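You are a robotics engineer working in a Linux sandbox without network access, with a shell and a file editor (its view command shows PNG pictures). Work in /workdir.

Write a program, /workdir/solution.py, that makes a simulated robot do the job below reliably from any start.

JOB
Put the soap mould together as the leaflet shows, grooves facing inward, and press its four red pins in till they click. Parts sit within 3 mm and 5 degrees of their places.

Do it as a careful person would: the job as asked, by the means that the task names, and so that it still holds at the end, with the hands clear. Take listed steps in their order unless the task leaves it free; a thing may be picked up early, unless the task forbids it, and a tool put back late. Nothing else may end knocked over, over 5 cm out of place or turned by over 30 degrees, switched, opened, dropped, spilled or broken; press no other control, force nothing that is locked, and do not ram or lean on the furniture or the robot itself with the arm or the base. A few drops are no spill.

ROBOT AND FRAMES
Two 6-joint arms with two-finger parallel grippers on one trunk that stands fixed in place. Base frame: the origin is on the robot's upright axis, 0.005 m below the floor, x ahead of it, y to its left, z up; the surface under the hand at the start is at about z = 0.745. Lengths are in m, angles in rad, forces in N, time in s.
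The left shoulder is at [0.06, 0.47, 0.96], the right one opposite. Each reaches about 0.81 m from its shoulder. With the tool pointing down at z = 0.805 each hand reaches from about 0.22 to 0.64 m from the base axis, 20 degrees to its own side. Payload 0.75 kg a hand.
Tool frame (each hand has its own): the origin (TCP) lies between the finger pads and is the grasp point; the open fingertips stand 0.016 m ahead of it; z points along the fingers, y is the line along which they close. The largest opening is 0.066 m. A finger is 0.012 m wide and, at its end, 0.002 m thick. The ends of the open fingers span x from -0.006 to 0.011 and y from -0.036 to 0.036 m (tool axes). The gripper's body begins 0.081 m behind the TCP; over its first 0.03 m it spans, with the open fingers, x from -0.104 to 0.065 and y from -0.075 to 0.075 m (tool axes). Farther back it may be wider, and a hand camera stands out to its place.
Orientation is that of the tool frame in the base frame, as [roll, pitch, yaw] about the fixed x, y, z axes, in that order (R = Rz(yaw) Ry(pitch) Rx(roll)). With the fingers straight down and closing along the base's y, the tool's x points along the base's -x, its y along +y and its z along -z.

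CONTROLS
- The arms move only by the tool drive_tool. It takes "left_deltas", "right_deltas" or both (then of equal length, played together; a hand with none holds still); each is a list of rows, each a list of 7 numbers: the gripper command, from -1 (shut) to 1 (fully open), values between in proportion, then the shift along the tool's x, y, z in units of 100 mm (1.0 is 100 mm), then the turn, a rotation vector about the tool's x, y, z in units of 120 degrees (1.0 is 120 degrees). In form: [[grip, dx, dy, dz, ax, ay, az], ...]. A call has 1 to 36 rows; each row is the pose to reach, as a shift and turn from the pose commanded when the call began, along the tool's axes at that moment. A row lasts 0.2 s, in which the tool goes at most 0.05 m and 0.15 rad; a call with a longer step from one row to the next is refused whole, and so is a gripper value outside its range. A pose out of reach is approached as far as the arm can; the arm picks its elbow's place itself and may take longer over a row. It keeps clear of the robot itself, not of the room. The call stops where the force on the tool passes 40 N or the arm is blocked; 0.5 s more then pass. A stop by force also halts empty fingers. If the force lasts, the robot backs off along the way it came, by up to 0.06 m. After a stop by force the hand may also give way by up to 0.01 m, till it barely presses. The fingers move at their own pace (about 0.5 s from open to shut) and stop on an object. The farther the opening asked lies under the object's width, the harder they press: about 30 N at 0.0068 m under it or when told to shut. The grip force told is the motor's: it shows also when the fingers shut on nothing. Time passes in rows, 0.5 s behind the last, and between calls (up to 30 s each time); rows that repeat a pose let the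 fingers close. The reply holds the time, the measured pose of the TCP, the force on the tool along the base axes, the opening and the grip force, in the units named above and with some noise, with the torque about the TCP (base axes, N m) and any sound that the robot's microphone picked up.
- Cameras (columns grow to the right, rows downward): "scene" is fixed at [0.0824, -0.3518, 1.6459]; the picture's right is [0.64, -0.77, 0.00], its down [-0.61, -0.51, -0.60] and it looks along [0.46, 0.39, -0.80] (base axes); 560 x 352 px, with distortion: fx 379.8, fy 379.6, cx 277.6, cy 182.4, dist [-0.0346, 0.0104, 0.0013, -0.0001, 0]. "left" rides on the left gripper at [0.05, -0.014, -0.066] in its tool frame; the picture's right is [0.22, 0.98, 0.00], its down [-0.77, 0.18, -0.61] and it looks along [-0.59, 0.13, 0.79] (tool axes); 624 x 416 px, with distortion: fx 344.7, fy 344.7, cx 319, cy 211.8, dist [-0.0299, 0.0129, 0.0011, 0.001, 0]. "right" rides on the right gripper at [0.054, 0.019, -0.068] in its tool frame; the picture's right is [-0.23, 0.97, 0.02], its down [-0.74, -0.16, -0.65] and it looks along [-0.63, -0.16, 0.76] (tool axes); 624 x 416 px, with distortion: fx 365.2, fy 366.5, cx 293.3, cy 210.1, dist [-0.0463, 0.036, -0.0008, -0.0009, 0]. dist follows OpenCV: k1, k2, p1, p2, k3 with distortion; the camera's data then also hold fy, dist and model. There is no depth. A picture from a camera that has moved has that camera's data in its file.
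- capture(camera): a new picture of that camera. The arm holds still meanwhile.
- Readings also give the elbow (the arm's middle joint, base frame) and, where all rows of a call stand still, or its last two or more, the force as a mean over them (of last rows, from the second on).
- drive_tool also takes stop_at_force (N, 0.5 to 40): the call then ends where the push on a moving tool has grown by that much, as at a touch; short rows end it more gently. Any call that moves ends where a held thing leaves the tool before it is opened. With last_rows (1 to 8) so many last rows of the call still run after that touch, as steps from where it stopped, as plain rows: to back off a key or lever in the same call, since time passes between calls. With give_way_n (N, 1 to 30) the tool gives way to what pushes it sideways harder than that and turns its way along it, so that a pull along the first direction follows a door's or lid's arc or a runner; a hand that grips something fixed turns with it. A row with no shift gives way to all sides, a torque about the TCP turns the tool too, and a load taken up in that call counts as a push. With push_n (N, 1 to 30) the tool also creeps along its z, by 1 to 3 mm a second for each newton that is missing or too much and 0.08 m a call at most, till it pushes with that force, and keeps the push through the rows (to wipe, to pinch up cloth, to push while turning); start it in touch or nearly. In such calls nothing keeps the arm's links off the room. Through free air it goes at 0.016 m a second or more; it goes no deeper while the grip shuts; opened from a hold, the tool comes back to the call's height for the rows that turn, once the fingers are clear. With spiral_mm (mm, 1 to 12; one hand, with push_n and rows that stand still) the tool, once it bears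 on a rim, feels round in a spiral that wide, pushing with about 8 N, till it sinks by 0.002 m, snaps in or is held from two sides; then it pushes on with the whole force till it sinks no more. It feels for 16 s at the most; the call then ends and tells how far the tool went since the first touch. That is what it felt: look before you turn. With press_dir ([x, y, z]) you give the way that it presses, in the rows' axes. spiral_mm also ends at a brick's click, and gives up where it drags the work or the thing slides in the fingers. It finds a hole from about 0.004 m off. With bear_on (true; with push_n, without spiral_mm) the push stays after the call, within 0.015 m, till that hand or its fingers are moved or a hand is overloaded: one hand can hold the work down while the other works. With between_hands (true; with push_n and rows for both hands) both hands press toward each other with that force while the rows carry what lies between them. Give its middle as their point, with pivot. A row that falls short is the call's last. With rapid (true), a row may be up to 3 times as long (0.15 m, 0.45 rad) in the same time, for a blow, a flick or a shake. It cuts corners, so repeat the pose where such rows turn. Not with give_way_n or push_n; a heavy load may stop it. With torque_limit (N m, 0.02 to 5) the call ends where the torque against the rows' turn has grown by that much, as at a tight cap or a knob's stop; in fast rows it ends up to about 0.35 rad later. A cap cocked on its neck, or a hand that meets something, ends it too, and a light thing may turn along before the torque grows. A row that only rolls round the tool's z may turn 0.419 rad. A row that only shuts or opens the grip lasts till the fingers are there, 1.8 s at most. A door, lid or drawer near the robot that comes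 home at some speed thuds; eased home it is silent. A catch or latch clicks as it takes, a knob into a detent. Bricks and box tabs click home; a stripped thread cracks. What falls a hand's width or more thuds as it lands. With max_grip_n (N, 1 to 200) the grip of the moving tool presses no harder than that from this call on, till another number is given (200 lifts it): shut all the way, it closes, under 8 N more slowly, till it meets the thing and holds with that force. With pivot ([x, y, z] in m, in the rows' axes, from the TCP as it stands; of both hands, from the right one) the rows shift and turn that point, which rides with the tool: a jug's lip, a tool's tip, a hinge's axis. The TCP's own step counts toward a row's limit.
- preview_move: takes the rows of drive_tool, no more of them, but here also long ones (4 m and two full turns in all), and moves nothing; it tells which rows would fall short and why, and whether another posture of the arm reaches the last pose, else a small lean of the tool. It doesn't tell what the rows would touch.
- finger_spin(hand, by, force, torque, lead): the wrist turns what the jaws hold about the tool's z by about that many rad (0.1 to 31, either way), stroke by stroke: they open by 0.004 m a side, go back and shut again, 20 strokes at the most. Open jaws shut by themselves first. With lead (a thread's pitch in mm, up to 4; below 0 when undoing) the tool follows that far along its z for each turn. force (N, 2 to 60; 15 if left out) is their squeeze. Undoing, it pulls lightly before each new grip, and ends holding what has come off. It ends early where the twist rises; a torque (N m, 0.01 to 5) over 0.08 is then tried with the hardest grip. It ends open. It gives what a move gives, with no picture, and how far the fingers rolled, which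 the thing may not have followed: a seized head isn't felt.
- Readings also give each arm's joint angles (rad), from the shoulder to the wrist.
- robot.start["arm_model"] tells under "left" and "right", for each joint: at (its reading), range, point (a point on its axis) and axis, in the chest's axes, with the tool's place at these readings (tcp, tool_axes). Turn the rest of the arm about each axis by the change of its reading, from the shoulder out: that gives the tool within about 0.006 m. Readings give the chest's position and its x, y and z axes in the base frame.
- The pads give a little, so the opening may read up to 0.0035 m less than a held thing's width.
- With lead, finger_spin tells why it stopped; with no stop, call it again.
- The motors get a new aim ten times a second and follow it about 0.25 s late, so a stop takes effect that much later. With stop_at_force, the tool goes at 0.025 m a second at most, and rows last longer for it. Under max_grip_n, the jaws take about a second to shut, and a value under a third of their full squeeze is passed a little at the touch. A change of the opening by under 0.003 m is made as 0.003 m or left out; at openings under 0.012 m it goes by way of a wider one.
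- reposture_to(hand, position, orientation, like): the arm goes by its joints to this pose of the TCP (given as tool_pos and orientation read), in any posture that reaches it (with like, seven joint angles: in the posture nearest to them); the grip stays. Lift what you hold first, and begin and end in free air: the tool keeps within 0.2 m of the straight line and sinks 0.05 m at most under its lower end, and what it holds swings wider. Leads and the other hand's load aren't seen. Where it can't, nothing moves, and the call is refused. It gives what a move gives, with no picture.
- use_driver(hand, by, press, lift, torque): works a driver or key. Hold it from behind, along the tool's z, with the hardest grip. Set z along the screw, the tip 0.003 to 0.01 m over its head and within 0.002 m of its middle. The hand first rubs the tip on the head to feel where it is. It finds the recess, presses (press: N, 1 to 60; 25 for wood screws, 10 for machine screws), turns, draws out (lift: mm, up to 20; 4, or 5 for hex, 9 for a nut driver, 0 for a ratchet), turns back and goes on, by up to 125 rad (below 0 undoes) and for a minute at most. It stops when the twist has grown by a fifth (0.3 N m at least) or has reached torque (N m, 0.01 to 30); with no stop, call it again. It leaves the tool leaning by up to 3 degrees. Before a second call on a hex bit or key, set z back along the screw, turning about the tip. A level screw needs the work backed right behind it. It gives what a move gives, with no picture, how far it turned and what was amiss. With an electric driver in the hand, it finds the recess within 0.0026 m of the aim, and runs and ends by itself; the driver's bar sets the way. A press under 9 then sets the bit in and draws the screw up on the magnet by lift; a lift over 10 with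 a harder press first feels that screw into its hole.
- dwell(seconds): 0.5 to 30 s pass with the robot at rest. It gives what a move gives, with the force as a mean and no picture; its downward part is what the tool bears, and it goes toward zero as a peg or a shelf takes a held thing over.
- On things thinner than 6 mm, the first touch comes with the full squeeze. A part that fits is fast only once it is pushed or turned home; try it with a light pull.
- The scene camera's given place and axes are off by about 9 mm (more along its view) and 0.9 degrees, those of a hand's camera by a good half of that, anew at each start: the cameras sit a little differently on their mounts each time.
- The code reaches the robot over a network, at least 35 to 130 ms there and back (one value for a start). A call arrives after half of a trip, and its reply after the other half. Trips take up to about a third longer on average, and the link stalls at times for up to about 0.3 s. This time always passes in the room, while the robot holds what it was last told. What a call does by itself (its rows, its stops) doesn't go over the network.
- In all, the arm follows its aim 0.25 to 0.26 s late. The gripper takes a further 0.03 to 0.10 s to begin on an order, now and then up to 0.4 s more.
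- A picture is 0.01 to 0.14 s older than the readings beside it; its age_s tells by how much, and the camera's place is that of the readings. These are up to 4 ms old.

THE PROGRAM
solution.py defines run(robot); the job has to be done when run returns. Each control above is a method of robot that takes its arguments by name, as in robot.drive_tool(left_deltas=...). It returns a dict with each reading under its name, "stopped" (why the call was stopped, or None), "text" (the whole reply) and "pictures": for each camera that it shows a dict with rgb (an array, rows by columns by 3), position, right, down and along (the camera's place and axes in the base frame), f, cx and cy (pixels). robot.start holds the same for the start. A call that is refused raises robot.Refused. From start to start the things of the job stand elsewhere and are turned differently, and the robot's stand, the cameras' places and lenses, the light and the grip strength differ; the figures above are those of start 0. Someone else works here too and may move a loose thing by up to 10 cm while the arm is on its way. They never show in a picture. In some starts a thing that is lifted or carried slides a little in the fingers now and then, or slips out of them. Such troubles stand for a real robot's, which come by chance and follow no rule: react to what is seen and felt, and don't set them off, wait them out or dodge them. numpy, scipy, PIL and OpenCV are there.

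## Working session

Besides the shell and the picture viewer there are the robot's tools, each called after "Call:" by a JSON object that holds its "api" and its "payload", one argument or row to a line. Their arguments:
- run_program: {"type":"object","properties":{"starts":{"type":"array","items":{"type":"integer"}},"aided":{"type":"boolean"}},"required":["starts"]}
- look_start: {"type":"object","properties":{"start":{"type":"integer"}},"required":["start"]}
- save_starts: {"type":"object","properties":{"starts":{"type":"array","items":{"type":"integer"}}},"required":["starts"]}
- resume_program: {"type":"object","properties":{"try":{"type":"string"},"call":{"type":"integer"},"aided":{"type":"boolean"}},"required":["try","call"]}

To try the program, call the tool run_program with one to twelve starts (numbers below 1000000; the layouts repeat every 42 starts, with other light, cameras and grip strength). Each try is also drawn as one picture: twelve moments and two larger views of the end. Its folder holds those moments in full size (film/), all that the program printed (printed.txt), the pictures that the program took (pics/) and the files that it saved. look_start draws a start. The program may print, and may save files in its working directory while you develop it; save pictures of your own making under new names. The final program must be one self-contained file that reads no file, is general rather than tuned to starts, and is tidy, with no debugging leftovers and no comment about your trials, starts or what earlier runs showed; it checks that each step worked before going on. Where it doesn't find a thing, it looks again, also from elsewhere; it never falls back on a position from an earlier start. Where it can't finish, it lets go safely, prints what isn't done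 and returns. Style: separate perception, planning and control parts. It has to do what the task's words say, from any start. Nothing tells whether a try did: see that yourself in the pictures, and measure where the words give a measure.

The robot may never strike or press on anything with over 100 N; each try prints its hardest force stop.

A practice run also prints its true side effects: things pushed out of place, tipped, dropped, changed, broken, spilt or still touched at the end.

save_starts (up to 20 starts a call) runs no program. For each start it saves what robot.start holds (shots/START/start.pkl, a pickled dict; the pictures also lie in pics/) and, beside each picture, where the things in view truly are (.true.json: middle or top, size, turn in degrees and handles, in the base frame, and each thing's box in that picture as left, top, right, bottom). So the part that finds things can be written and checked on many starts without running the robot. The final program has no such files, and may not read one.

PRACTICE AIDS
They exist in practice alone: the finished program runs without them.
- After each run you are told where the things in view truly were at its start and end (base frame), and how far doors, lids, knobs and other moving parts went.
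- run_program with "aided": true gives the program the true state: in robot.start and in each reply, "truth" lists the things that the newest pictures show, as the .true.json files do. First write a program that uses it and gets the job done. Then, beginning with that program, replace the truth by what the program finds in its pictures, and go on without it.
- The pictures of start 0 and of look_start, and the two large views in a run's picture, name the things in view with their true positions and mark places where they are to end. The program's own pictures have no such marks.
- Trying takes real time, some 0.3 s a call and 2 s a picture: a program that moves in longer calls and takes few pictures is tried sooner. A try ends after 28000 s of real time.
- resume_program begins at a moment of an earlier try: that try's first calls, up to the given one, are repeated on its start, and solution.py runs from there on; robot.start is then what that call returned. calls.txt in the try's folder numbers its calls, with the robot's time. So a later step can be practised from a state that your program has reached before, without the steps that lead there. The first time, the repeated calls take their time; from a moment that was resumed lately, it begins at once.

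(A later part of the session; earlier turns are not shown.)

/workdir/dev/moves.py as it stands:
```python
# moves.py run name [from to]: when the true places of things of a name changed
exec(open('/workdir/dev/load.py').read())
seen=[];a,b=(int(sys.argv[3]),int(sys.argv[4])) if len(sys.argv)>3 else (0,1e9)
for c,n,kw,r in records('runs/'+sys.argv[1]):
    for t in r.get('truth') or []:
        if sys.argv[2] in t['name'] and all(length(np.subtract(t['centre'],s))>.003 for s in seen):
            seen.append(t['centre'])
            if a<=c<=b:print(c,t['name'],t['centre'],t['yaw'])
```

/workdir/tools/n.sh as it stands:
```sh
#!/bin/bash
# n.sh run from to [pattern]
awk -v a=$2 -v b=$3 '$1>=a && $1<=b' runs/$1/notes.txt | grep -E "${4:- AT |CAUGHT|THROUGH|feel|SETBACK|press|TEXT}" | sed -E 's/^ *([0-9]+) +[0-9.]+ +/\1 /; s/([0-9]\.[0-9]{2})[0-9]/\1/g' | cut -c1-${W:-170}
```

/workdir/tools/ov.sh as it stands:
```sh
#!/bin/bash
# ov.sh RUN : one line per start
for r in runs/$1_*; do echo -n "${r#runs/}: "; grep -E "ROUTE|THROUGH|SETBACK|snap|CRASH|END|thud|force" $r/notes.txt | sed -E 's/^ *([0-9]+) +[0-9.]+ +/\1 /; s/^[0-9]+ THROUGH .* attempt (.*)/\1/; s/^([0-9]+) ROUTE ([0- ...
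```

Call:
{"api": "run_program", "payload": {
  "starts": [210,211,213,214,216,217,219,220,222,223,225,226],
  "aided": true
}}

```text
start 210: the program ran to its end; ended at 1893 s after 1239 calls; force stops 0; side effects: none; picture: runs/042_start210/film.png
truly, at the start (base frame, m): long mould wall middle [0.535, 0.209, 0.766], turned 4.0 degrees; short mould wall middle [0.575, 0.333, 0.766], turned -30.0 degrees; long mould wall middle [0.544, 0.25, 0.766], turned 1.0 degrees; short mould wall middle [0.667, 0.45, 0.766], turned -165.0 degrees; long divider middle [0.552, -0.195, 0.772], turned 165.0 degrees; long divider middle [0.544, -0.223, 0.772], turned 165.0 degrees; short divider middle [0.536, -0.251, 0.772], turned 165.0 degrees; short divider middle [0.529, -0.278, 0.772], turned 165.0 degrees; short divider middle [0.521, -0.306, 0.772], turned 165.0 degrees; short divider middle [0.514, -0.334, 0.772], turned 165.0 degrees; locking pin middle [0.361, 0.232, 0.752], turned -144.0 degrees; locking pin middle [0.392, -0.185, 0.752], turned 157.0 degrees; locking pin middle [0.387, -0.024, 0.752], turned 135.0 degrees; locking pin middle [0.393, -0.276, 0.752], turned -155.0 degrees; pin block middle [0.356, 0.028, 0.761], turned -96.0 degrees; divider holder middle [0.533, -0.264, 0.755], turned -105.0 degrees
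truly, at the end (base frame, m): long mould wall middle [0.453, 0.011, 0.783], turned -92.0 degrees; short mould wall middle [0.541, 0.122, 0.783], turned 178.0 degrees; long mould wall middle [0.618, 0.005, 0.783], turned 88.0 degrees; short mould wall middle [0.531, -0.106, 0.783], turned -2.0 degrees; long divider middle [0.511, 0.009, 0.786], turned -92.0 degrees; long divider middle [0.562, 0.007, 0.786], turned -92.0 degrees; short divider middle [0.535, -0.013, 0.786], turned 178.0 degrees; short divider middle [0.539, 0.073, 0.786], turned -2.0 degrees; short divider middle [0.533, -0.056, 0.786], turned 178.0 degrees; short divider middle [0.537, 0.029, 0.786], turned 178.0 degrees; locking pin middle [0.622, 0.119, 0.788], turned 106.0 degrees; locking pin middle [0.613, -0.109, 0.788], turned 166.0 degrees; locking pin middle [0.458, 0.126, 0.788], turned -127.0 degrees; locking pin middle [0.448, -0.102, 0.788], turned 167.0 degrees; divider holder middle [0.532, -0.266, 0.755], turned -106.0 degrees
Setback: the long wall slipped out of the left hand.
Setback: the long wall cannot be made out in the left hand.
Setback: the long wall cannot be made out in the left hand.
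Setback: the long wall cannot be made out in the left hand.
Setback: the long wall cannot be made out in the left hand.
Setback: the long wall cannot be made out in the left hand.
The mould is put together and its pins are pressed home.

start 211: the program ran to its end; ended at 1673 s after 1246 calls; force stops 0; side effects: none; picture: runs/042_start211/film.png
truly, at the start (base frame, m): long mould wall middle [0.505, 0.208, 0.758], turned -15.0 degrees; short mould wall middle [0.614, 0.272, 0.758], turned -8.0 degrees; long mould wall middle [0.537, 0.251, 0.758], turned -9.0 degrees; short mould wall middle [0.688, 0.397, 0.758], turned 97.0 degrees; long divider middle [0.504, -0.226, 0.764], turned -157.0 degrees; long divider middle [0.515, -0.252, 0.764], turned -157.0 degrees; short divider middle [0.526, -0.278, 0.764], turned -157.0 degrees; short divider middle [0.537, -0.304, 0.764], turned -157.0 degrees; short divider middle [0.549, -0.33, 0.764], turned -157.0 degrees; short divider middle [0.56, -0.356, 0.764], turned -157.0 degrees; locking pin middle [0.534, 0.355, 0.745], turned -13.0 degrees; locking pin middle [0.359, -0.139, 0.745], turned -168.0 degrees; locking pin middle [0.365, 0.128, 0.745], turned -149.0 degrees; locking pin middle [0.383, -0.221, 0.745], turned 139.0 degrees; pin block middle [0.368, 0.006, 0.753], turned -106.0 degrees; divider holder middle [0.532, -0.291, 0.747], turned -67.0 degrees
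truly, at the end (base frame, m): long mould wall middle [0.6, -0.02, 0.775], turned 82.0 degrees; short mould wall middle [0.534, 0.102, 0.775], turned 173.0 degrees; long mould wall middle [0.439, 0.001, 0.775], turned -98.0 degrees; short mould wall middle [0.504, -0.12, 0.775], turned -7.0 degrees; long divider middle [0.495, -0.006, 0.777], turned -98.0 degrees; long divider middle [0.544, -0.012, 0.777], turned -98.0 degrees; short divider middle [0.523, 0.011, 0.777], turned 173.0 degrees; short divider middle [0.511, -0.072, 0.777], turned 173.0 degrees; short divider middle [0.517, -0.03, 0.777], turned 173.0 degrees; short divider middle [0.528, 0.054, 0.777], turned -7.0 degrees; locking pin middle [0.453, 0.112, 0.779], turned 92.0 degrees; locking pin middle [0.424, -0.11, 0.78], turned -73.0 degrees; locking pin middle [0.614, 0.091, 0.779], turned 117.0 degrees; locking pin middle [0.584, -0.131, 0.779], turned -177.0 degrees; divider holder middle [0.53, -0.288, 0.747], turned -66.0 degrees
Setback: the right hand met something.
The mould is put together and its pins are pressed home.

start 213: the program ran to its end; ended at 1856 s after 1437 calls; force stops 0; side effects: none; picture: runs/042_start213/film.png
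truly, at the start (base frame, m): long mould wall middle [0.557, 0.395, 0.766], turned 19.0 degrees; short mould wall middle [0.417, 0.311, 0.766], turned 14.0 degrees; long mould wall middle [0.521, 0.269, 0.766], turned 9.0 degrees; short mould wall middle [0.487, 0.466, 0.766], turned 6.0 degrees; long divider middle [0.563, -0.203, 0.772], turned -166.0 degrees; long divider middle [0.57, -0.231, 0.772], turned -166.0 degrees; short divider middle [0.577, -0.259, 0.772], turned -166.0 degrees; short divider middle [0.584, -0.287, 0.772], turned -166.0 degrees; short divider middle [0.591, -0.316, 0.772], turned -166.0 degrees; short divider middle [0.598, -0.344, 0.772], turned -166.0 degrees; locking pin middle [0.356, 0.192, 0.752], turned 93.0 degrees; locking pin middle [0.387, 0.224, 0.752], turned 53.0 degrees; locking pin middle [0.405, -0.089, 0.752], turned 94.0 degrees; pin block middle [0.363, -0.016, 0.761], turned -80.0 degrees; mould base middle [0.537, 0.009, 0.756], turned -72.0 degrees
truly, at the end (base frame, m): long mould wall middle [0.459, -0.017, 0.783], turned -72.0 degrees; short mould wall middle [0.574, -0.101, 0.783], turned 18.0 degrees; long mould wall middle [0.618, 0.034, 0.783], turned 108.0 degrees; short mould wall middle [0.503, 0.119, 0.783], turned -162.0 degrees; long divider middle [0.515, 0.001, 0.786], turned -72.0 degrees; long divider middle [0.564, 0.016, 0.786], turned -72.0 degrees; short divider middle [0.532, 0.03, 0.786], turned 18.0 degrees; short divider middle [0.52, 0.071, 0.786], turned -162.0 degrees; short divider middle [0.559, -0.053, 0.786], turned 18.0 degrees; short divider middle [0.546, -0.012, 0.786], turned 18.0 degrees; locking pin middle [0.582, 0.144, 0.788], turned 117.0 degrees; locking pin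 middle [0.423, 0.093, 0.788], turned 57.0 degrees; locking pin middle [0.653, -0.075, 0.788], turned -106.0 degrees; locking pin middle [0.494, -0.126, 0.788], turned 152.0 degrees; divider holder middle [0.436, -0.341, 0.754], turned -39.0 degrees
Setback: the left arm cannot reach that far.
Setback: the short divider is not where it was.
Setback: the short divider is not where it was.
Setback: the short divider does not go in.
The mould is put together and its pins are pressed home.

start 214: the program ran to its end; ended at 1397 s after 1048 calls; force stops 0; side effects: none; picture: runs/042_start214/film.png
truly, at the start (base frame, m): long mould wall middle [0.487, 0.187, 0.764], turned -14.0 degrees; short mould wall middle [0.556, 0.275, 0.764], turned -16.0 degrees; long mould wall middle [0.536, 0.244, 0.764], turned 165.0 degrees; short mould wall middle [0.526, 0.41, 0.764], turned 106.0 degrees; long divider middle [0.522, -0.264, 0.77], turned 2.0 degrees; long divider middle [0.523, -0.292, 0.77], turned -178.0 degrees; short divider middle [0.524, -0.32, 0.77], turned -178.0 degrees; short divider middle [0.525, -0.348, 0.77], turned -178.0 degrees; short divider middle [0.526, -0.376, 0.77], turned -178.0 degrees; short divider middle [0.527, -0.405, 0.77], turned -178.0 degrees; locking pin middle [0.378, 0.099, 0.751], turned -159.0 degrees; locking pin middle [0.319, -0.062, 0.751], turned 4.0 degrees; locking pin middle [0.301, -0.146, 0.751], turned -149.0 degrees; locking pin middle [0.348, -0.224, 0.751], turned -66.0 degrees; pin block middle [0.329, 0.031, 0.759], turned -94.0 degrees; mould base middle [0.5, -0.017, 0.754], turned -99.0 degrees
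truly, at the end (base frame, m): long mould wall middle [0.421, -0.006, 0.781], turned -99.0 degrees; short mould wall middle [0.484, -0.128, 0.781], turned -9.0 degrees; long mould wall middle [0.581, -0.029, 0.781], turned 81.0 degrees; short mould wall middle [0.518, 0.093, 0.781], turned 171.0 degrees; long divider middle [0.526, -0.022, 0.783], turned 81.0 degrees; long divider middle [0.477, -0.014, 0.783], turned -99.0 degrees; short divider middle [0.498, -0.038, 0.783], turned 171.0 degrees; short divider middle [0.511, 0.045, 0.783], turned 172.0 degrees; short divider middle [0.505, 0.003, 0.783], turned 172.0 degrees; short divider middle [0.492, -0.08, 0.783], turned -9.0 degrees; locking pin middle [0.437, 0.106, 0.785], turned 157.0 degrees; locking pin middle [0.564, -0.14, 0.786], turned -109.0 degrees; locking pin middle [0.404, -0.116, 0.785], turned 130.0 degrees; divider holder middle [0.524, -0.334, 0.753], turned -88.0 degrees; pin block middle [0.322, 0.066, 0.759], turned -99.0 degrees
The mould is put together and its pins are pressed home.

start 216: the program ran to its end; ended at 1565 s after 1098 calls; force stops 0; side effects: none; picture: runs/042_start216/film.png
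truly, at the start (base frame, m): long mould wall middle [0.437, 0.296, 0.753], turned -8.0 degrees; short mould wall middle [0.481, 0.389, 0.753], turned -149.0 degrees; long mould wall middle [0.434, 0.238, 0.753], turned -14.0 degrees; short mould wall middle [0.48, 0.113, 0.753], turned -7.0 degrees; long divider middle [0.393, -0.284, 0.76], turned 136.0 degrees; long divider middle [0.373, -0.305, 0.76], turned 136.0 degrees; short divider middle [0.354, -0.325, 0.76], turned 136.0 degrees; short divider middle [0.334, -0.345, 0.76], turned 136.0 degrees; short divider middle [0.315, -0.366, 0.76], turned 136.0 degrees; short divider middle [0.295, -0.386, 0.76], turned 136.0 degrees; locking pin middle [0.257, 0.098, 0.74], turned -102.0 degrees; locking pin middle [0.199, -0.245, 0.74], turned -156.0 degrees; locking pin middle [0.29, 0.183, 0.74], turned -171.0 degrees; locking pin middle [0.209, -0.009, 0.74], turned -171.0 degrees; mould base middle [0.41, -0.059, 0.743], turned -101.0 degrees; pin block middle [0.248, -0.027, 0.75], turned -101.0 degrees
truly, at the end (base frame, m): long mould wall middle [0.49, -0.075, 0.77], turned 79.0 degrees; short mould wall middle [0.432, 0.052, 0.77], turned 169.0 degrees; long mould wall middle [0.33, -0.043, 0.77], turned -101.0 degrees; short mould wall middle [0.388, -0.169, 0.77], turned -11.0 degrees; long divider middle [0.435, -0.064, 0.773], turned -101.0 degrees; long divider middle [0.386, -0.054, 0.773], turned 79.0 degrees; short divider middle [0.406, -0.079, 0.773], turned -11.0 degrees; short divider middle [0.397, -0.121, 0.773], turned -11.0 degrees; short divider middle [0.414, -0.038, 0.773], turned -11.0 degrees; short divider middle [0.423, 0.003, 0.773], turned 169.0 degrees; locking pin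 middle [0.511, 0.036, 0.775], turned 88.0 degrees; locking pin middle [0.468, -0.185, 0.775], turned -57.0 degrees; locking pin middle [0.308, -0.153, 0.775], turned 150.0 degrees; locking pin middle [0.351, 0.067, 0.775], turned 23.0 degrees; divider holder middle [0.344, -0.335, 0.742], turned -132.0 degrees
Setback: the pin slipped out of the left hand.
Setback: the short divider slipped out of the right hand.
The mould is put together and its pins are pressed home.

start 217: the program ran to its end; ended at 1583 s after 1208 calls; force stops 0; side effects: none; picture: runs/042_start217/film.png
truly, at the start (base frame, m): long mould wall middle [0.485, 0.362, 0.77], turned -4.0 degrees; short mould wall middle [0.481, 0.255, 0.77], turned 14.0 degrees; long mould wall middle [0.485, 0.308, 0.77], turned 4.0 degrees; short mould wall middle [0.56, 0.525, 0.77], turned 77.0 degrees; long divider middle [0.536, -0.181, 0.776], turned 143.0 degrees; long divider middle [0.518, -0.205, 0.776], turned 143.0 degrees; short divider middle [0.5, -0.228, 0.776], turned 143.0 degrees; short divider middle [0.482, -0.251, 0.776], turned 143.0 degrees; short divider middle [0.465, -0.275, 0.776], turned 143.0 degrees; short divider middle [0.447, -0.298, 0.776], turned 143.0 degrees; locking pin middle [0.311, 0.294, 0.756], turned -72.0 degrees; locking pin middle [0.313, 0.195, 0.756], turned -162.0 degrees; locking pin middle [0.326, -0.039, 0.756], turned -70.0 degrees; locking pin middle [0.369, -0.183, 0.756], turned -138.0 degrees; pin block middle [0.313, 0.06, 0.765], turned -91.0 degrees; divider holder middle [0.491, -0.24, 0.758], turned -127.0 degrees
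truly, at the end (base frame, m): long mould wall middle [0.563, 0.055, 0.788], turned 89.0 degrees; short mould wall middle [0.481, 0.174, 0.788], turned 179.0 degrees; long mould wall middle [0.394, 0.058, 0.788], turned -91.0 degrees; short mould wall middle [0.477, -0.06, 0.788], turned -1.0 degrees; long divider middle [0.453, 0.057, 0.79], turned -91.0 degrees; long divider middle [0.505, 0.056, 0.79], turned -91.0 degrees; short divider middle [0.478, -0.009, 0.79], turned 179.0 degrees; short divider middle [0.479, 0.035, 0.79], turned 179.0 degrees; short divider middle [0.48, 0.079, 0.79], turned -1.0 degrees; short divider middle [0.48, 0.123, 0.79], turned -1.0 degrees; locking pin middle [0.396, 0.175, 0.792], turned 168.0 degrees; locking pin middle [0.565, 0.172, 0.792], turned 100.0 degrees; locking pin middle [0.561, -0.061, 0.792], turned -133.0 degrees; locking pin middle [0.392, -0.059, 0.792], turned -100.0 degrees; divider holder middle [0.49, -0.241, 0.758], turned -127.0 degrees; pin block middle [0.289, 0.071, 0.765], turned -91.0 degrees
Setback: the long wall does not sit in its place.
The mould is put together and its pins are pressed home.

start 219: the program ran to its end; ended at 1555 s after 1144 calls; force stops 0; side effects: none; picture: runs/042_start219/film.png
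truly, at the start (base frame, m): long mould wall middle [0.493, 0.2, 0.769], turned -2.0 degrees; short mould wall middle [0.421, 0.311, 0.769], turned 2.0 degrees; long mould wall middle [0.489, 0.236, 0.769], turned -3.0 degrees; short mould wall middle [0.608, 0.439, 0.769], turned -113.0 degrees; long divider middle [0.516, -0.257, 0.775], turned -164.0 degrees; long divider middle [0.524, -0.284, 0.775], turned -164.0 degrees; short divider middle [0.531, -0.311, 0.775], turned 15.0 degrees; short divider middle [0.539, -0.338, 0.775], turned -164.0 degrees; short divider middle [0.546, -0.365, 0.775], turned -164.0 degrees; short divider middle [0.554, -0.392, 0.775], turned 16.0 degrees; locking pin middle [0.313, 0.02, 0.756], turned 136.0 degrees; locking pin middle [0.321, 0.179, 0.756], turned 105.0 degrees; locking pin middle [0.369, 0.084, 0.756], turned 165.0 degrees; locking pin middle [0.333, -0.133, 0.756], turned -76.0 degrees; pin block middle [0.347, -0.02, 0.765], turned -88.0 degrees; mould base middle [0.534, -0.02, 0.76], turned -100.0 degrees
truly, at the end (base frame, m): long mould wall middle [0.456, -0.005, 0.786], turned -100.0 degrees; short mould wall middle [0.554, 0.09, 0.786], turned 170.0 degrees; long mould wall middle [0.614, -0.033, 0.786], turned 80.0 degrees; short mould wall middle [0.516, -0.129, 0.786], turned -10.0 degrees; long divider middle [0.511, -0.015, 0.788], turned -100.0 degrees; long divider middle [0.56, -0.024, 0.788], turned -100.0 degrees; short divider middle [0.546, 0.042, 0.788], turned -10.0 degrees; short divider middle [0.539, 0.001, 0.788], turned 170.0 degrees; short divider middle [0.524, -0.082, 0.788], turned 170.0 degrees; short divider middle [0.532, -0.04, 0.788], turned 170.0 degrees; locking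 pin middle [0.475, 0.104, 0.79], turned 76.0 degrees; locking pin middle [0.633, 0.076, 0.79], turned 110.0 degrees; locking pin middle [0.436, -0.115, 0.79], turned 90.0 degrees; locking pin middle [0.594, -0.143, 0.79], turned -128.0 degrees; divider holder middle [0.535, -0.325, 0.758], turned -74.0 degrees
The mould is put together and its pins are pressed home.

start 220: the program ran to its end; ended at 1487 s after 1068 calls; force stops 0; side effects: none; picture: runs/042_start220/film.png
truly, at the start (base frame, m): long mould wall middle [0.419, 0.32, 0.771], turned 5.0 degrees; short mould wall middle [0.35, 0.467, 0.771], turned -177.0 degrees; long mould wall middle [0.365, 0.582, 0.771], turned 0.0 degrees; short mould wall middle [0.456, 0.412, 0.771], turned 36.0 degrees; long divider middle [0.474, -0.068, 0.778], turned -165.0 degrees; long divider middle [0.482, -0.096, 0.778], turned -165.0 degrees; short divider middle [0.489, -0.124, 0.778], turned -165.0 degrees; short divider middle [0.496, -0.152, 0.778], turned -165.0 degrees; short divider middle [0.504, -0.18, 0.778], turned -165.0 degrees; short divider middle [0.511, -0.208, 0.778], turned 15.0 degrees; locking pin middle [0.238, 0.296, 0.757], turned 56.0 degrees; locking pin middle [0.284, 0.202, 0.757], turned 142.0 degrees; locking pin middle [0.284, 0.26, 0.757], turned 68.0 degrees; locking pin middle [0.269, 0.362, 0.757], turned 167.0 degrees; pin block middle [0.287, 0.1, 0.766], turned -80.0 degrees; divider holder middle [0.493, -0.138, 0.76], turned -75.0 degrees
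truly, at the end (base frame, m): long mould wall middle [0.367, 0.114, 0.789], turned -80.0 degrees; short mould wall middle [0.43, 0.242, 0.789], turned -170.0 degrees; long mould wall middle [0.531, 0.144, 0.789], turned 100.0 degrees; short mould wall middle [0.47, 0.015, 0.789], turned 10.0 degrees; long divider middle [0.425, 0.124, 0.791], turned -80.0 degrees; long divider middle [0.476, 0.134, 0.791], turned -80.0 degrees; short divider middle [0.447, 0.15, 0.791], turned 10.0 degrees; short divider middle [0.439, 0.193, 0.791], turned 10.0 degrees; short divider middle [0.462, 0.064, 0.791], turned 10.0 degrees; short divider middle [0.454, 0.107, 0.791], turned -170.0 degrees; locking pin middle [0.347, 0.228, 0.793], turned -114.0 degrees; locking pin middle [0.387, 0.001, 0.793], turned 60.0 degrees; locking pin middle [0.511, 0.257, 0.793], turned -135.0 degrees; mould base middle [0.449, 0.129, 0.761], turned -80.0 degrees; divider holder middle [0.493, -0.138, 0.76], turned -76.0 degrees; pin block middle [0.28, 0.068, 0.766], turned -71.0 degrees
Setback: the long divider is not where it was.
The mould is put together and its pins are pressed home.

start 222: the program ran to its end; ended at 1693 s after 1184 calls; force stops 0; side effects: none; picture: runs/042_start222/film.png
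truly, at the start (base frame, m): long mould wall middle [0.5, 0.268, 0.76], turned -6.0 degrees; short mould wall middle [0.569, 0.393, 0.76], turned 166.0 degrees; long mould wall middle [0.501, 0.207, 0.76], turned -1.0 degrees; short mould wall middle [0.58, 0.308, 0.76], turned -12.0 degrees; long divider middle [0.372, -0.251, 0.766], turned 176.0 degrees; long divider middle [0.37, -0.279, 0.766], turned 176.0 degrees; short divider middle [0.368, -0.307, 0.766], turned 176.0 degrees; short divider middle [0.366, -0.335, 0.766], turned 176.0 degrees; short divider middle [0.364, -0.363, 0.766], turned 176.0 degrees; short divider middle [0.362, -0.391, 0.766], turned 176.0 degrees; locking pin middle [0.209, -0.046, 0.747], turned -24.0 degrees; locking pin middle [0.456, 0.16, 0.747], turned 140.0 degrees; locking pin middle [0.252, -0.126, 0.746], turned -113.0 degrees; locking pin middle [0.237, -0.192, 0.747], turned -42.0 degrees; pin block middle [0.269, 0.026, 0.755], turned -95.0 degrees; mould base middle [0.428, -0.024, 0.75], turned -103.0 degrees
truly, at the end (base frame, m): long mould wall middle [0.507, -0.042, 0.777], turned 77.0 degrees; short mould wall middle [0.403, -0.132, 0.777], turned -13.0 degrees; long mould wall middle [0.35, -0.006, 0.777], turned -103.0 degrees; short mould wall middle [0.454, 0.084, 0.777], turned 167.0 degrees; long divider middle [0.405, -0.019, 0.779], turned -103.0 degrees; long divider middle [0.453, -0.03, 0.779], turned 77.0 degrees; short divider middle [0.434, -0.004, 0.779], turned -13.0 degrees; short divider middle [0.414, -0.085, 0.779], turned -13.0 degrees; short divider middle [0.444, 0.037, 0.779], turned 168.0 degrees; short divider middle [0.424, -0.044, 0.779], turned -13.0 degrees; locking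 pin middle [0.481, -0.15, 0.781], turned 96.0 degrees; locking pin middle [0.531, 0.066, 0.781], turned 149.0 degrees; locking pin middle [0.325, -0.114, 0.781], turned -69.0 degrees; locking pin middle [0.375, 0.102, 0.781], turned -145.0 degrees; divider holder middle [0.367, -0.323, 0.749], turned -94.0 degrees
Setback: the right hand fell short.
Setback: the short divider is not where it was.
The mould is put together and its pins are pressed home.

start 223: the program ran to its end; ended at 1520 s after 1153 calls; force stops 0; side effects: none; picture: runs/042_start223/film.png
truly, at the start (base frame, m): long mould wall middle [0.548, 0.304, 0.762], turned -2.0 degrees; short mould wall middle [0.53, 0.255, 0.762], turned -1.0 degrees; long mould wall middle [0.536, 0.196, 0.762], turned 0.0 degrees; short mould wall middle [0.489, 0.395, 0.762], turned 154.0 degrees; long divider middle [0.46, -0.259, 0.768], turned -168.0 degrees; long divider middle [0.466, -0.288, 0.768], turned -168.0 degrees; short divider middle [0.472, -0.317, 0.768], turned -168.0 degrees; short divider middle [0.478, -0.346, 0.768], turned -168.0 degrees; short divider middle [0.484, -0.375, 0.768], turned -168.0 degrees; short divider middle [0.49, -0.405, 0.768], turned -168.0 degrees; locking pin middle [0.361, 0.203, 0.747], turned -152.0 degrees; locking pin middle [0.363, -0.191, 0.747], turned 142.0 degrees; locking pin middle [0.335, 0.116, 0.747], turned 118.0 degrees; locking pin middle [0.311, -0.031, 0.747], turned 154.0 degrees; pin block middle [0.35, 0.012, 0.757], turned -92.0 degrees; mould base middle [0.535, -0.006, 0.751], turned -101.0 degrees
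truly, at the end (base frame, m): long mould wall middle [0.619, -0.022, 0.779], turned 79.0 degrees; short mould wall middle [0.514, -0.122, 0.779], turned -11.0 degrees; long mould wall middle [0.451, 0.01, 0.779], turned -101.0 degrees; short mould wall middle [0.557, 0.11, 0.779], turned 169.0 degrees; long divider middle [0.51, -0.001, 0.782], turned 79.0 degrees; long divider middle [0.562, -0.011, 0.782], turned 79.0 degrees; short divider middle [0.548, 0.06, 0.782], turned 169.0 degrees; short divider middle [0.523, -0.072, 0.782], turned -11.0 degrees; short divider middle [0.532, -0.028, 0.782], turned -11.0 degrees; short divider middle [0.541, 0.016, 0.782], turned 169.0 degrees; locking pin middle [0.597, -0.138, 0.784], turned -131.0 degrees; locking pin middle [0.429, -0.106, 0.784], turned 8.0 degrees; locking pin middle [0.473, 0.126, 0.784], turned -149.0 degrees; divider holder middle [0.475, -0.332, 0.75], turned -78.0 degrees
The mould is put together and its pins are pressed home.

start 225: the program ran to its end; ended at 1397 s after 1091 calls; force stops 0; side effects: none; picture: runs/042_start225/film.png
truly, at the start (base frame, m): long mould wall middle [0.442, 0.136, 0.757], turned -12.0 degrees; short mould wall middle [0.439, 0.254, 0.757], turned -179.0 degrees; long mould wall middle [0.659, 0.182, 0.757], turned -14.0 degrees; short mould wall middle [0.612, 0.276, 0.757], turned -10.0 degrees; long divider middle [0.379, -0.3, 0.763], turned -162.0 degrees; long divider middle [0.388, -0.326, 0.763], turned -162.0 degrees; short divider middle [0.396, -0.353, 0.763], turned -162.0 degrees; short divider middle [0.405, -0.38, 0.763], turned -162.0 degrees; short divider middle [0.414, -0.407, 0.763], turned 18.0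 degrees; short divider middle [0.423, -0.434, 0.763], turned -162.0 degrees; locking pin middle [0.255, 0.066, 0.744], turned 127.0 degrees; locking pin middle [0.428, 0.201, 0.744], turned -128.0 degrees; locking pin middle [0.225, -0.271, 0.744], turned -158.0 degrees; locking pin middle [0.298, 0.119, 0.744], turned -81.0 degrees; pin block middle [0.27, -0.011, 0.754], turned -104.0 degrees; mould base middle [0.43, -0.05, 0.748], turned -104.0 degrees
truly, at the end (base frame, m): long mould wall middle [0.51, -0.07, 0.774], turned 76.0 degrees; short mould wall middle [0.458, 0.058, 0.774], turned 166.0 degrees; long mould wall middle [0.352, -0.031, 0.774], turned -104.0 degrees; short mould wall middle [0.404, -0.159, 0.774], turned -14.0 degrees; long divider middle [0.456, -0.056, 0.777], turned 76.0 degrees; long divider middle [0.407, -0.044, 0.777], turned -104.0 degrees; short divider middle [0.437, -0.03, 0.777], turned -14.0 degrees; short divider middle [0.416, -0.112, 0.777], turned -14.0 degrees; short divider middle [0.447, 0.011, 0.777], turned 166.0 degrees; short divider middle [0.426, -0.071, 0.777], turned -14.0 degrees; locking pin middle [0.379, 0.078, 0.779], turned -140.0 degrees; locking pin middle [0.536, 0.039, 0.779], turned 117.0 degrees; locking pin middle [0.482, -0.178, 0.779], turned 163.0 degrees; locking pin middle [0.325, -0.139, 0.779], turned 171.0 degrees; divider holder middle [0.401, -0.366, 0.746], turned -73.0 degrees
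The mould is put together and its pins are pressed home.

start 226: the program ran to its end; ended at 1649 s after 1195 calls; force stops 0; side effects: none; picture: runs/042_start226/film.png
truly, at the start (base frame, m): long mould wall middle [0.544, 0.25, 0.768], turned 11.0 degrees; short mould wall middle [0.411, 0.481, 0.768], turned 15.0 degrees; long mould wall middle [0.396, 0.273, 0.768], turned -164.0 degrees; short mould wall middle [0.487, 0.352, 0.768], turned 1.0 degrees; long divider middle [0.549, -0.201, 0.774], turned -170.0 degrees; long divider middle [0.568, -0.227, 0.774], turned -171.0 degrees; short divider middle [0.559, -0.257, 0.774], turned -170.0 degrees; short divider middle [0.564, -0.286, 0.774], turned -170.0 degrees; short divider middle [0.569, -0.314, 0.774], turned -170.0 degrees; short divider middle [0.573, -0.342, 0.774], turned -170.0 degrees; locking pin middle [0.362, -0.037, 0.773], turned 145.0 degrees; locking pin middle [0.337, 0.161, 0.754], turned -83.0 degrees; locking pin middle [0.319, 0.099, 0.754], turned 126.0 degrees; locking pin middle [0.353, -0.147, 0.754], turned -46.0 degrees; pin block middle [0.329, -0.03, 0.763], turned -79.0 degrees; mould base middle [0.502, 0.026, 0.758], turned -81.0 degrees
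truly, at the end (base frame, m): long mould wall middle [0.421, 0.012, 0.785], turned -81.0 degrees; short mould wall middle [0.52, -0.086, 0.785], turned 9.0 degrees; long mould wall middle [0.583, 0.038, 0.785], turned 99.0 degrees; short mould wall middle [0.485, 0.137, 0.785], turned -171.0 degrees; long divider middle [0.528, 0.029, 0.787], turned -81.0 degrees; long divider middle [0.478, 0.021, 0.787], turned -81.0 degrees; short divider middle [0.493, 0.089, 0.787], turned 9.0 degrees; short divider middle [0.5, 0.047, 0.787], turned 9.0 degrees; short divider middle [0.506, 0.005, 0.787], turned -171.0 degrees; short divider middle [0.513, -0.038, 0.787], turned -171.0 degrees; locking pin middle [0.439, -0.099, 0.789], turned -106.0 degrees; locking pin middle [0.403, 0.125, 0.789], turned 38.0 degrees; locking pin middle [0.565, 0.151, 0.79], turned 112.0 degrees; locking pin middle [0.601, -0.073, 0.789], turned -136.0 degrees; divider holder middle [0.562, -0.275, 0.756], turned -80.0 degrees
Setback: the right hand met something.
The mould is put together and its pins are pressed home.
```

```bash
cd /workdir; export OPENBLAS_NUM_THREADS=1; tools/ov.sh 042; cat dev/ends.py | head -40
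```

```text
042_start210: |104 lw13L > #0: 0 0 |195 lw0L #1: [205 long wall slipped out of the left hand] |235 lw10L > [252 long wall unseen left hand] > [262 long wall unseen left hand] > [272 long wall unseen left hand] > [283 long wall unseen left hand] > [294 long wall unseen left hand] > #1: 0 |345 sw1L #1: 0 |404 sw6L > #0: 0 |499 pn0R #3: 0 * |567 pn0L #0: 0 * |633 pn4R _ |652 pn0R #1: 0 * |714 pn8L _ |735 pn0L #2: 0 * |798 ld4R #0: 0 |847 ld1R #1: 0 |902 sd1R #3: 0 0 |960 sd4R #2: 1 0 |1081 sd6R > #0: 0 0 |1157 sd6R > #1: 0 0 1239 END 356 2892 
042_start211: |128 lw9L > #0: 0 0 |209 lw0L #1: 0 |249 sw5L _ |267 sw0L #1: 1 |374 sw11L > #0: 0 |481 pn0R #3: 0 * |542 pn0L #0: 0 * |605 pn1R #1: 0 [650 right hand met something] * |702 pn4L #2: 0 * |762 ld7R #1: 0 |812 ld7R #0: 0 |860 sd1R #3: 2 0 |963 sd7R > #0: 2 0 |1082 sd8R #2: 0 0 |1136 sd9R > > > #1: 0 0 1246 END 244 2450 
042_start213: |80 lw8L _ |101 lw2L #0: 0 |153 lw0L #1: 0 |205 sw0L #1: 1 |282 sw5L > #0: 0 |360 pn0L #0: 0 * |425 pn1R #3: 0 * |484 pn1L #2: 0 * |549 pn3R #1: 0 * |630 ld6R > #0: 1 |725 ld6R > [741 left reach] > #1: 0 |803 sd2R [805 sd is not where it was] |855 sd3R #1: 0 0 |918 sd1R [920 sd is not where it was] |970 sd2R #2: 0 [1186 sd does not go in] #2: 1 0 |1268 sd1R #3: 0 0 |1333 sd6R > #0: 1 0 1437 END 341 2979 
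042_start214: |80 lw7L > #0: 0 |128 lw0L #1: 0 |176 sw0L #1: 0 |256 sw9L > #0: 0 |349 pn0L #0: 0 * |408 pn0R #3: 0 * |472 pn0L #2: 0 * |536 pn1R #1: 0 * |602 ld2R #0: 0 |652 ld1R #1: 0 |697 sd1R #3: 0 0 |764 sd2R #2: 1 0 |847 sd6R > #1: 1 0 |952 sd7R > #0: 0 1 1048 END 217 2273 
042_start216: |79 lw5L > #0: 0 |131 lw0L #1: 0 0 |203 sw0L #1: 0 |261 sw5L > #0: 0 |345 pn1R #1: 0 * |405 pn1L #3: 0 * |472 pn2L #2: 0 * |537 pn4L [548 pin slipped out of the left hand] |578 pn6L _ |597 pn0L #0: 0 * |653 ld0R #0: 0 |702 ld0R #1: 0 |763 sd0R #2: 0 0 |821 sd0R #3: 2 0 |889 sd1R #1: 0 0 |951 sd2R #0: [961 sd slipped out of the right hand] |1021 sd7R > #0: 0 0 1098 END 312 2565 
042_start217: |81 lw3L #0: 0 [124 long wall does not sit in its place] |154 lw0L #1: 0 |196 sw0L #1: 0 |288 sw5L > #0: 0 |377 pn0R #3: 0 * |442 pn1L #2: 0 * |504 pn2R #1: 0 * |565 pn5L _ |586 pn0L #0: 0 * |652 ld3R #0: 1 |734 ld1R #1: 1 |812 sd1R #3: 2 0 |922 sd6R > #0: 2 0 |1049 sd6R > #1: 0 0 |1129 sd6R #2: 0 0 1208 END 251 2623 
042_start219: |79 lw8L > #0: 0 |132 lw1L #1: 0 |171 sw0L #1: 0 |229 sw5L > #0: 1 |328 pn0R #1: 0 * |396 pn2L #0: 0 * |470 pn3L #2: 0 * |530 pn5L > #3: 0 * |607 ld7R #1: 1 |670 ld8R #0: 2 |764 sd1R #3: 0 0 |828 sd8R > #0: 1 0 |929 sd9R > #1: 1 0 |1022 sd14R > > #2: 1 0 1144 END 236 2737 
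042_start220: |79 lw0L #0: 0 |117 lw0L #1: 0 |161 sw0L #1: 0 |224 sw1L #0: 0 |295 pn0L #0: 0 * |353 pn5L _ |373 pn0L #2: 0 * |434 pn5L _ |453 pn0L #3: 0 * |514 pn6L _ |535 pn0L #1: 0 * |599 ld10L [601 ld is not where it was] |631 ld7R > #0: 0 |702 ld5R #1: 1 |768 sd6R > #1: 1 0 |848 sd6R > #0: 0 0 |913 sd6R > #3: 0 0 |979 sd7R > #2: 1 0 1068 END 263 2414 
042_start222: |109 lw5L > #0: 0 0 |184 lw0L #1: 0 |237 sw0L #1: 0 |299 sw8L > #0: 1 |401 pn4L _ |421 pn0L #0: 0 * |479 pn5R _ |500 pn0R #3: 0 * |559 pn5R _ |579 pn0R #2: 0 * |638 pn7R [649 right hand fell short] |680 pn8R _ |701 pn0R #1: 0 * |762 ld0R #0: 1 |840 ld0R #1: 1 |899 sd0R #3: 0 0 |961 sd1R [963 sd is not where it was] |993 sd1R #2: 0 0 |1041 sd3R #1: 0 0 |1097 sd6R > #0: 0 0 1184 END 397 2702 
042_start223: |84 lw9L > #0: 0 |144 lw0L #1: 0 |190 sw1L #1: 0 |254 sw7L > #0: 0 |331 pn0L #0: 0 * |402 pn1R #1: 0 * |465 pn5L > #3: 0 * |544 pn7R > #2: 0 * |615 ld5R #0: 0 |674 ld1R #1: 0 |726 sd1R #3: 0 0 |802 sd6R > #0: 1 0 |907 sd6R #2: 4 0 |1056 sd6R > #1: 0 0 1153 END 248 2756 
042_start225: |80 lw6L > #0: 0 |129 lw1L #1: 1 1 |229 sw0L #1: 0 |301 sw7L > #0: 1 |418 pn0R #1: 0 * |480 pn1L #0: 0 * |537 pn3L #2: 0 * |601 pn4L _ |620 pn1L #3: 0 * |681 ld0R #0: 0 |733 ld0R #1: 0 |789 sd0R #2: 1 0 |879 sd0R #3: 1 0 |952 sd1R #1: 0 0 |1015 sd5R #0: 0 0 1091 END 212 2229 
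042_start226: |82 lw2L #0: 0 |124 lw0L #1: 0 |170 sw0L #1: 0 |239 sw5L > #0: 1 |334 pn0R #3: 0 * |404 pn1R #1: 0 [457 right hand met something] * |511 pn2L #2: 0 * |574 pn4L _ |593 pn0L #0: 0 * |657 ld5R > #0: 0 |721 ld4R #1: 0 |772 sd1R #3: 0 1 5 |934 sd6R #2: 0 0 |998 sd7R > #0: 1 0 |1097 sd9R > #1: 0 0 1195 END 253 2898 
# ends.py RUN : the last review picture of each start, cropped on the mould
exec(open('/workdir/dev/load.py').read())
ims=[]
for d in sorted(glob.glob(f'runs/{sys.argv[1]}_*')):
    fs=sorted(glob.glob(d+'/k_*_review.pkl'))
    if not fs:continue
    views,B=undump(fs[-1]);v=views[0]
    u,w=v.project(B.base.middle+[0,0,.03])[0].astype(int);u=np.clip(u-200,0,224);w=np.clip(w-160,0,96)
    im=v.rgb[w:w+320,u:u+400,::-1].copy();cv2.putText(im,d.split('start')[1],(5,25),0,.8,(0,255,255),2);ims.append(im)
mont(ims,'tmp/a.png',4,1)
```

```bash
cd /workdir; export OPENBLAS_NUM_THREADS=1; python dev/ends.py 042; python dev/moves.py 042_start213 holder; W=170 tools/n.sh 042_start210 195 345 'ROUTE|SETBACK| load|slide| grip|STOCK|watcher'
```

```text
5 divider holder [0.581, -0.273, 0.754] -76.0
806 divider holder [0.436, -0.341, 0.754] -39.0
195 ROUTE 0.4 long wall pick L x-28 z21 t-15d at [530.7 204.7]
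197 slide [47.7 41.9 44.6 73.1 37.0 33.9 36.4] 0.09
199 slide [48.6 40.5 43.6 72.1 37.8 37.1 37.6] 0.17
203 grip 14.70 15.35 28.20
204 ROUTE 0.1 long wall fit L 1
205 SETBACK the long wall slipped out of the left hand
235 STOCK 18 []
235 ROUTE 10.8 long wall pick L x-49 z21 t-63d flat at [430.3 12.3]
237 slide [29.6 24.1 16.0 51.2 26.9 22.9 36.5] 0.55
239 slide [28.8 24.0 22.6 60.2 20.2 25.4 35.3] 0.06
245 grip 43.20 41.96 28.10
246 ROUTE 4.7 long wall hand over L x14 z21 t27u
247 watcher 0.73 0.80 [153.5 -76.6 81.6]
250 load 0.20 0.20 [0.2 -0.4 -0.4 -22.3 -0.2 1.1] 43.20
252 load 0.17 0.17 [0.1 -0.5 -0.4 -29.8 -1.0 1.8] 43.20
252 SETBACK the long wall cannot be made out in the left hand
256 ROUTE 6.3 long wall hand over L x28 z21 t35u
257 watcher 0.65 0.88 [161.1 -100.4 -21.6]
260 load 0.13 0.22 [0.2 -0.6 -0.5 -35.7 -0.9 3.5] 43.20
262 load 0.15 0.23 [3.0 -0.3 -2.1 -32.1 1.4 7.0] 43.20
262 SETBACK the long wall cannot be made out in the left hand
266 ROUTE 9.2 long wall hand over L x14 z21 t27d
267 watcher 0.88 0.58 [67.1 -82.9 156.4]
270 load 0.20 0.20 [0.2 -0.4 -0.1 -26.5 -5.4 2.3] 43.20
272 load 0.19 0.19 [0.1 -0.5 0.1 -43.8 -3.6 1.8] 43.20
272 SETBACK the long wall cannot be made out in the left hand
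277 ROUTE 14.0 long wall hand over L x14 z21 t27u
278 watcher 0.90 0.72 [162.8 72.8 158.7]
281 load 0.17 0.17 [-0.0 -0.1 0.1 -13.6 -5.8 3.8] 43.20
283 load 0.15 0.15 [-0.0 -0.2 0.3 -20.2 -1.8 3.5] 43.20
283 SETBACK the long wall cannot be made out in the left hand
288 ROUTE 21.7 long wall hand over L x14 z21 t27d
289 watcher 0.80 0.75 [136.2 -38.6 125.8]
292 load 0.25 0.25 [-0.2 -0.5 -0.2 -56.9 -6.0 3.6] 43.20
294 load 0.25 0.25 [-0.3 -0.7 -0.1 -73.0 -6.0 3.5] 43.20
294 SETBACK the long wall cannot be made out in the left hand
298 ROUTE 30.3 long wall hand over L x42 z21 t15d
299 watcher 0.70 0.80 [145.9 -121.1 21.3]
302 load 0.33 0.33 [-0.3 -1.1 -0.4 -88.4 -5.0 0.7] 43.00
302 slide [25.7 9.6 9.8 48.2 6.4 9.3 14.0] 1.35
304 load 0.55 0.55 [0.0 0.0 0.3 -5.8 -6.4 0.4] 43.00
310 grip 14.70 15.35 28.30
312 ROUTE 0.1 long wall fit R 1
314 watcher 1.11 0.83 [86.1 -228.3 174.7]
317 load 0.57 0.57 [0.4 -0.2 -1.3 -0.2 2.0 -1.3] 14.70
317 slide [27.2 21.6 45.2 56.8 28.9 23.9 22.3] 0.55
321 load 0.67 0.67 [-0.4 -0.3 0.3 -2.4 0.3 0.1] 14.70
327 load 0.64 0.64 [-0.1 -0.2 -0.1 -3.3 -0.9 0.5] 14.70
333 load 0.65 0.65 [-0.1 -0.1 0.3 0.4 -1.0 -0.8] 14.70
340 load 0.65 0.65 [0.0 -0.1 -0.1 -1.9 -0.3 0.8] 14.70
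345 ROUTE 1.5 short wall pick L x0 z21 t15u at [570.8 329.2]
```

View /workdir/tmp/a.png

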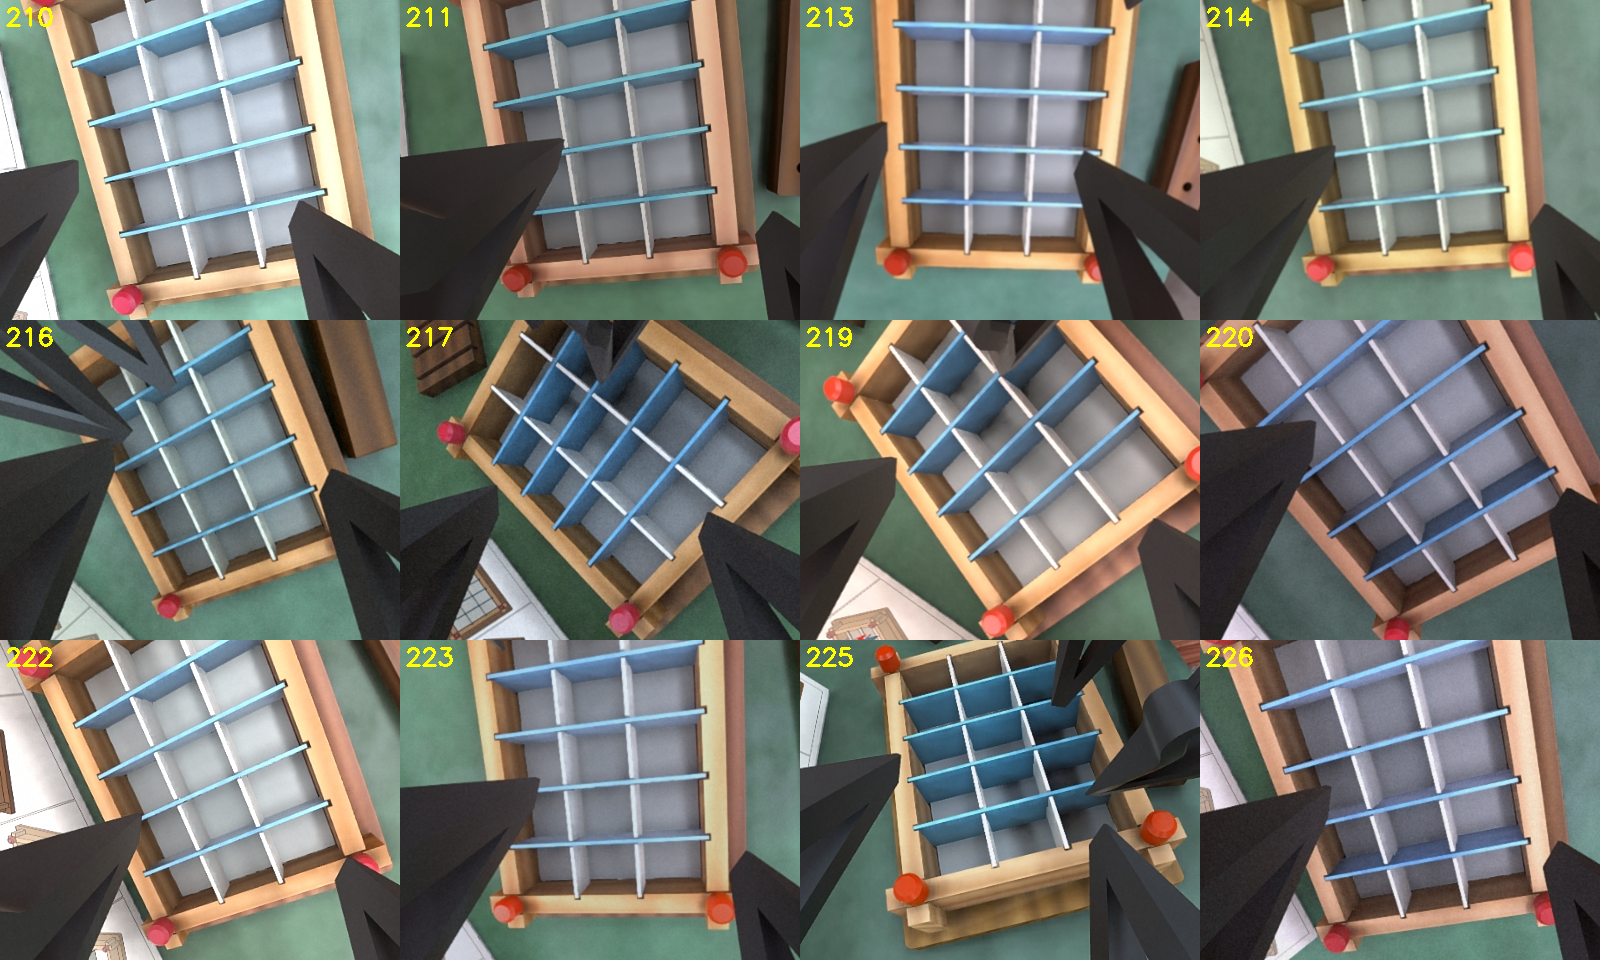

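```bash
cd /workdir; W=150 tools/n.sh 042_start213 970 1270 'ROUTE|SETBACK|CAUGHT|THROUGH| AT | grip|watcher' | head -70
```

```text
970 ROUTE 2.2 short divider pick R x42 z23 t27u at [496.7 -380.2]
977 grip 1.70 3.03 32.60
978 ROUTE 0.2 short divider fit R 2
979 watcher 1.00 0.94 [222.6 -264.7 168.3]
982 AT 37.26 [-0.2 -5.5 41.7 -0.1 -4.1 41.0] push -0.26 
986 AT 37.26 [-1.2 -2.2 21.5 -0.9 -0.6 29.3] push -0.35 
992 AT 37.26 [-1.4 0.4 6.2 -1.2 -0.5 12.2] push -0.00 
998 AT 37.26 [-2.9 0.7 -11.5 -1.6 -0.9 8.6] push -1.48 
1001 AT 37.26 [-1.3 0.7 -14.9 0.1 0.4 6.1] push -0.11 
1007 AT 37.26 [-0.7 0.4 -21.5 0.5 1.4 -3.0] push -0.66 
1007 THROUGH short divider 2 36.90 [0.0 0.0] attempt 0
1018 AT 17.77 [-1.1 1.0 0.7 -0.8 1.0 6.1] push 4.00 
1018 CAUGHT short divider 2 17.60 [1.0 0.0] [1.0 1.0]
1028 AT 37.26 [0.5 -0.8 22.2 0.8 0.7 28.7] push -0.24 
1034 AT 37.26 [0.4 0.6 7.3 0.6 -0.9 12.0] push -0.70 
1050 AT 37.26 [2.6 -0.6 -0.4 2.7 -1.7 2.1] push 0.53 
1050 CAUGHT short divider 2 36.90 [1.0 0.0] [1.0 1.0]
1056 AT 37.26 [2.3 -0.3 26.5 2.4 -0.1 30.5] push 1.03 
1063 AT 37.26 [-0.0 -0.1 6.2 0.1 2.9 11.0] push 0.55 
1072 AT 37.26 [0.1 2.9 -0.4 0.2 4.0 2.5] push -1.83 
1072 CAUGHT short divider 2 36.90 [1.0 0.0] [1.0 1.0]
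1078 AT 37.26 [2.1 0.2 26.2 2.2 0.3 29.8] push -0.14 
1085 AT 37.26 [-1.6 0.8 4.0 -1.4 0.8 8.9] push -3.22 
1092 AT 37.26 [-1.2 0.7 -4.4 -1.1 0.7 -0.8] push -0.72 
1096 AT 37.26 [-2.0 1.7 -1.4 -1.8 1.2 4.6] push -0.65 
1102 AT 37.26 [2.0 0.8 -0.2 2.2 -0.1 -4.7] push -2.55 
1106 AT 37.26 [0.6 -3.1 6.2 1.1 -1.9 1.2] push -3.12 
1110 AT 37.26 [1.5 -2.0 6.5 1.7 0.2 -0.6] push 5.50 
1110 CAUGHT short divider 2 36.90 [1.0 0.0] [1.0 1.0]
1116 AT 37.26 [2.0 1.3 22.0 2.3 0.9 31.5] push 0.67 
1122 AT 37.26 [-0.6 0.5 8.1 -0.6 0.9 10.5] push -1.28 
1127 AT 37.26 [-0.7 0.7 -3.4 -0.6 1.0 -0.3] push 0.51 
1131 AT 37.26 [-0.8 2.3 1.8 -0.7 1.5 7.1] push -2.36 
1144 AT 37.26 [3.8 3.0 0.8 3.8 1.8 2.2] push 3.72 
1144 CAUGHT short divider 2 36.90 [0.0 1.0] [1.0 1.0]
1149 AT 37.26 [2.9 -0.1 25.9 2.9 0.3 29.8] push -0.47 
1156 AT 37.26 [-0.8 0.5 6.0 -0.8 -1.9 8.9] push 0.64 
1162 AT 37.26 [0.9 0.5 -0.4 1.1 -2.0 2.1] push 2.76 
1162 CAUGHT short divider 2 36.90 [1.0 0.0] [1.0 1.0]
1168 AT 37.26 [2.8 -0.7 25.8 2.7 -0.4 29.2] push 0.19 
1175 AT 37.26 [-0.4 -0.4 5.8 -0.4 0.3 9.0] push -0.13 
1184 AT 37.26 [2.1 1.6 -0.2 2.0 1.1 0.5] push -2.63 
1184 CAUGHT short divider 2 36.90 [1.0 0.0] [1.0 1.0]
1186 SETBACK the short divider does not go in
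1191 ROUTE 2.3 short divider fit R 2
1192 watcher 0.88 0.91 [31.1 -214.3 107.0]
1195 AT 37.26 [3.7 5.2 51.7 3.8 5.1 47.0] push -1.29 
1199 AT 37.26 [-0.5 0.3 23.8 -0.4 -0.2 28.9] push 0.77 
1206 AT 37.26 [-0.5 -0.2 5.5 -0.3 -1.0 9.2] push 0.23 
1211 AT 37.26 [-0.4 0.0 -3.8 -0.3 -1.5 -0.5] push 0.07 
1215 AT 37.26 [0.4 -0.0 0.5 0.6 -1.2 4.2] push 0.66 
1231 AT 37.26 [3.0 4.0 0.9 2.9 1.6 0.6] push 2.91 
1231 CAUGHT short divider 2 36.90 [0.0 1.0] [1.0 1.0]
1236 AT 37.26 [-0.0 -4.2 18.2 0.2 -3.2 25.0] push -0.97 
1241 AT 37.26 [0.3 0.3 10.4 0.5 0.6 15.4] push -1.53 
1246 AT 37.26 [-0.7 0.3 -5.7 -0.5 -1.3 -1.6] push -0.76 
1246 THROUGH short divider 2 36.90 [0.0 0.0] attempt 1
1251 AT 17.77 [-0.3 0.0 3.2 -0.2 -0.2 4.8] push -0.16 
1255 AT 17.77 [-0.3 -0.6 -5.5 -0.3 -0.6 -4.1] push 0.01 
1255 THROUGH short divider 2 17.60 [0.0 0.0] attempt 0
1268 ROUTE 1.7 short divider pick R x42 z23 t27u at [472.9 -364.8]
```

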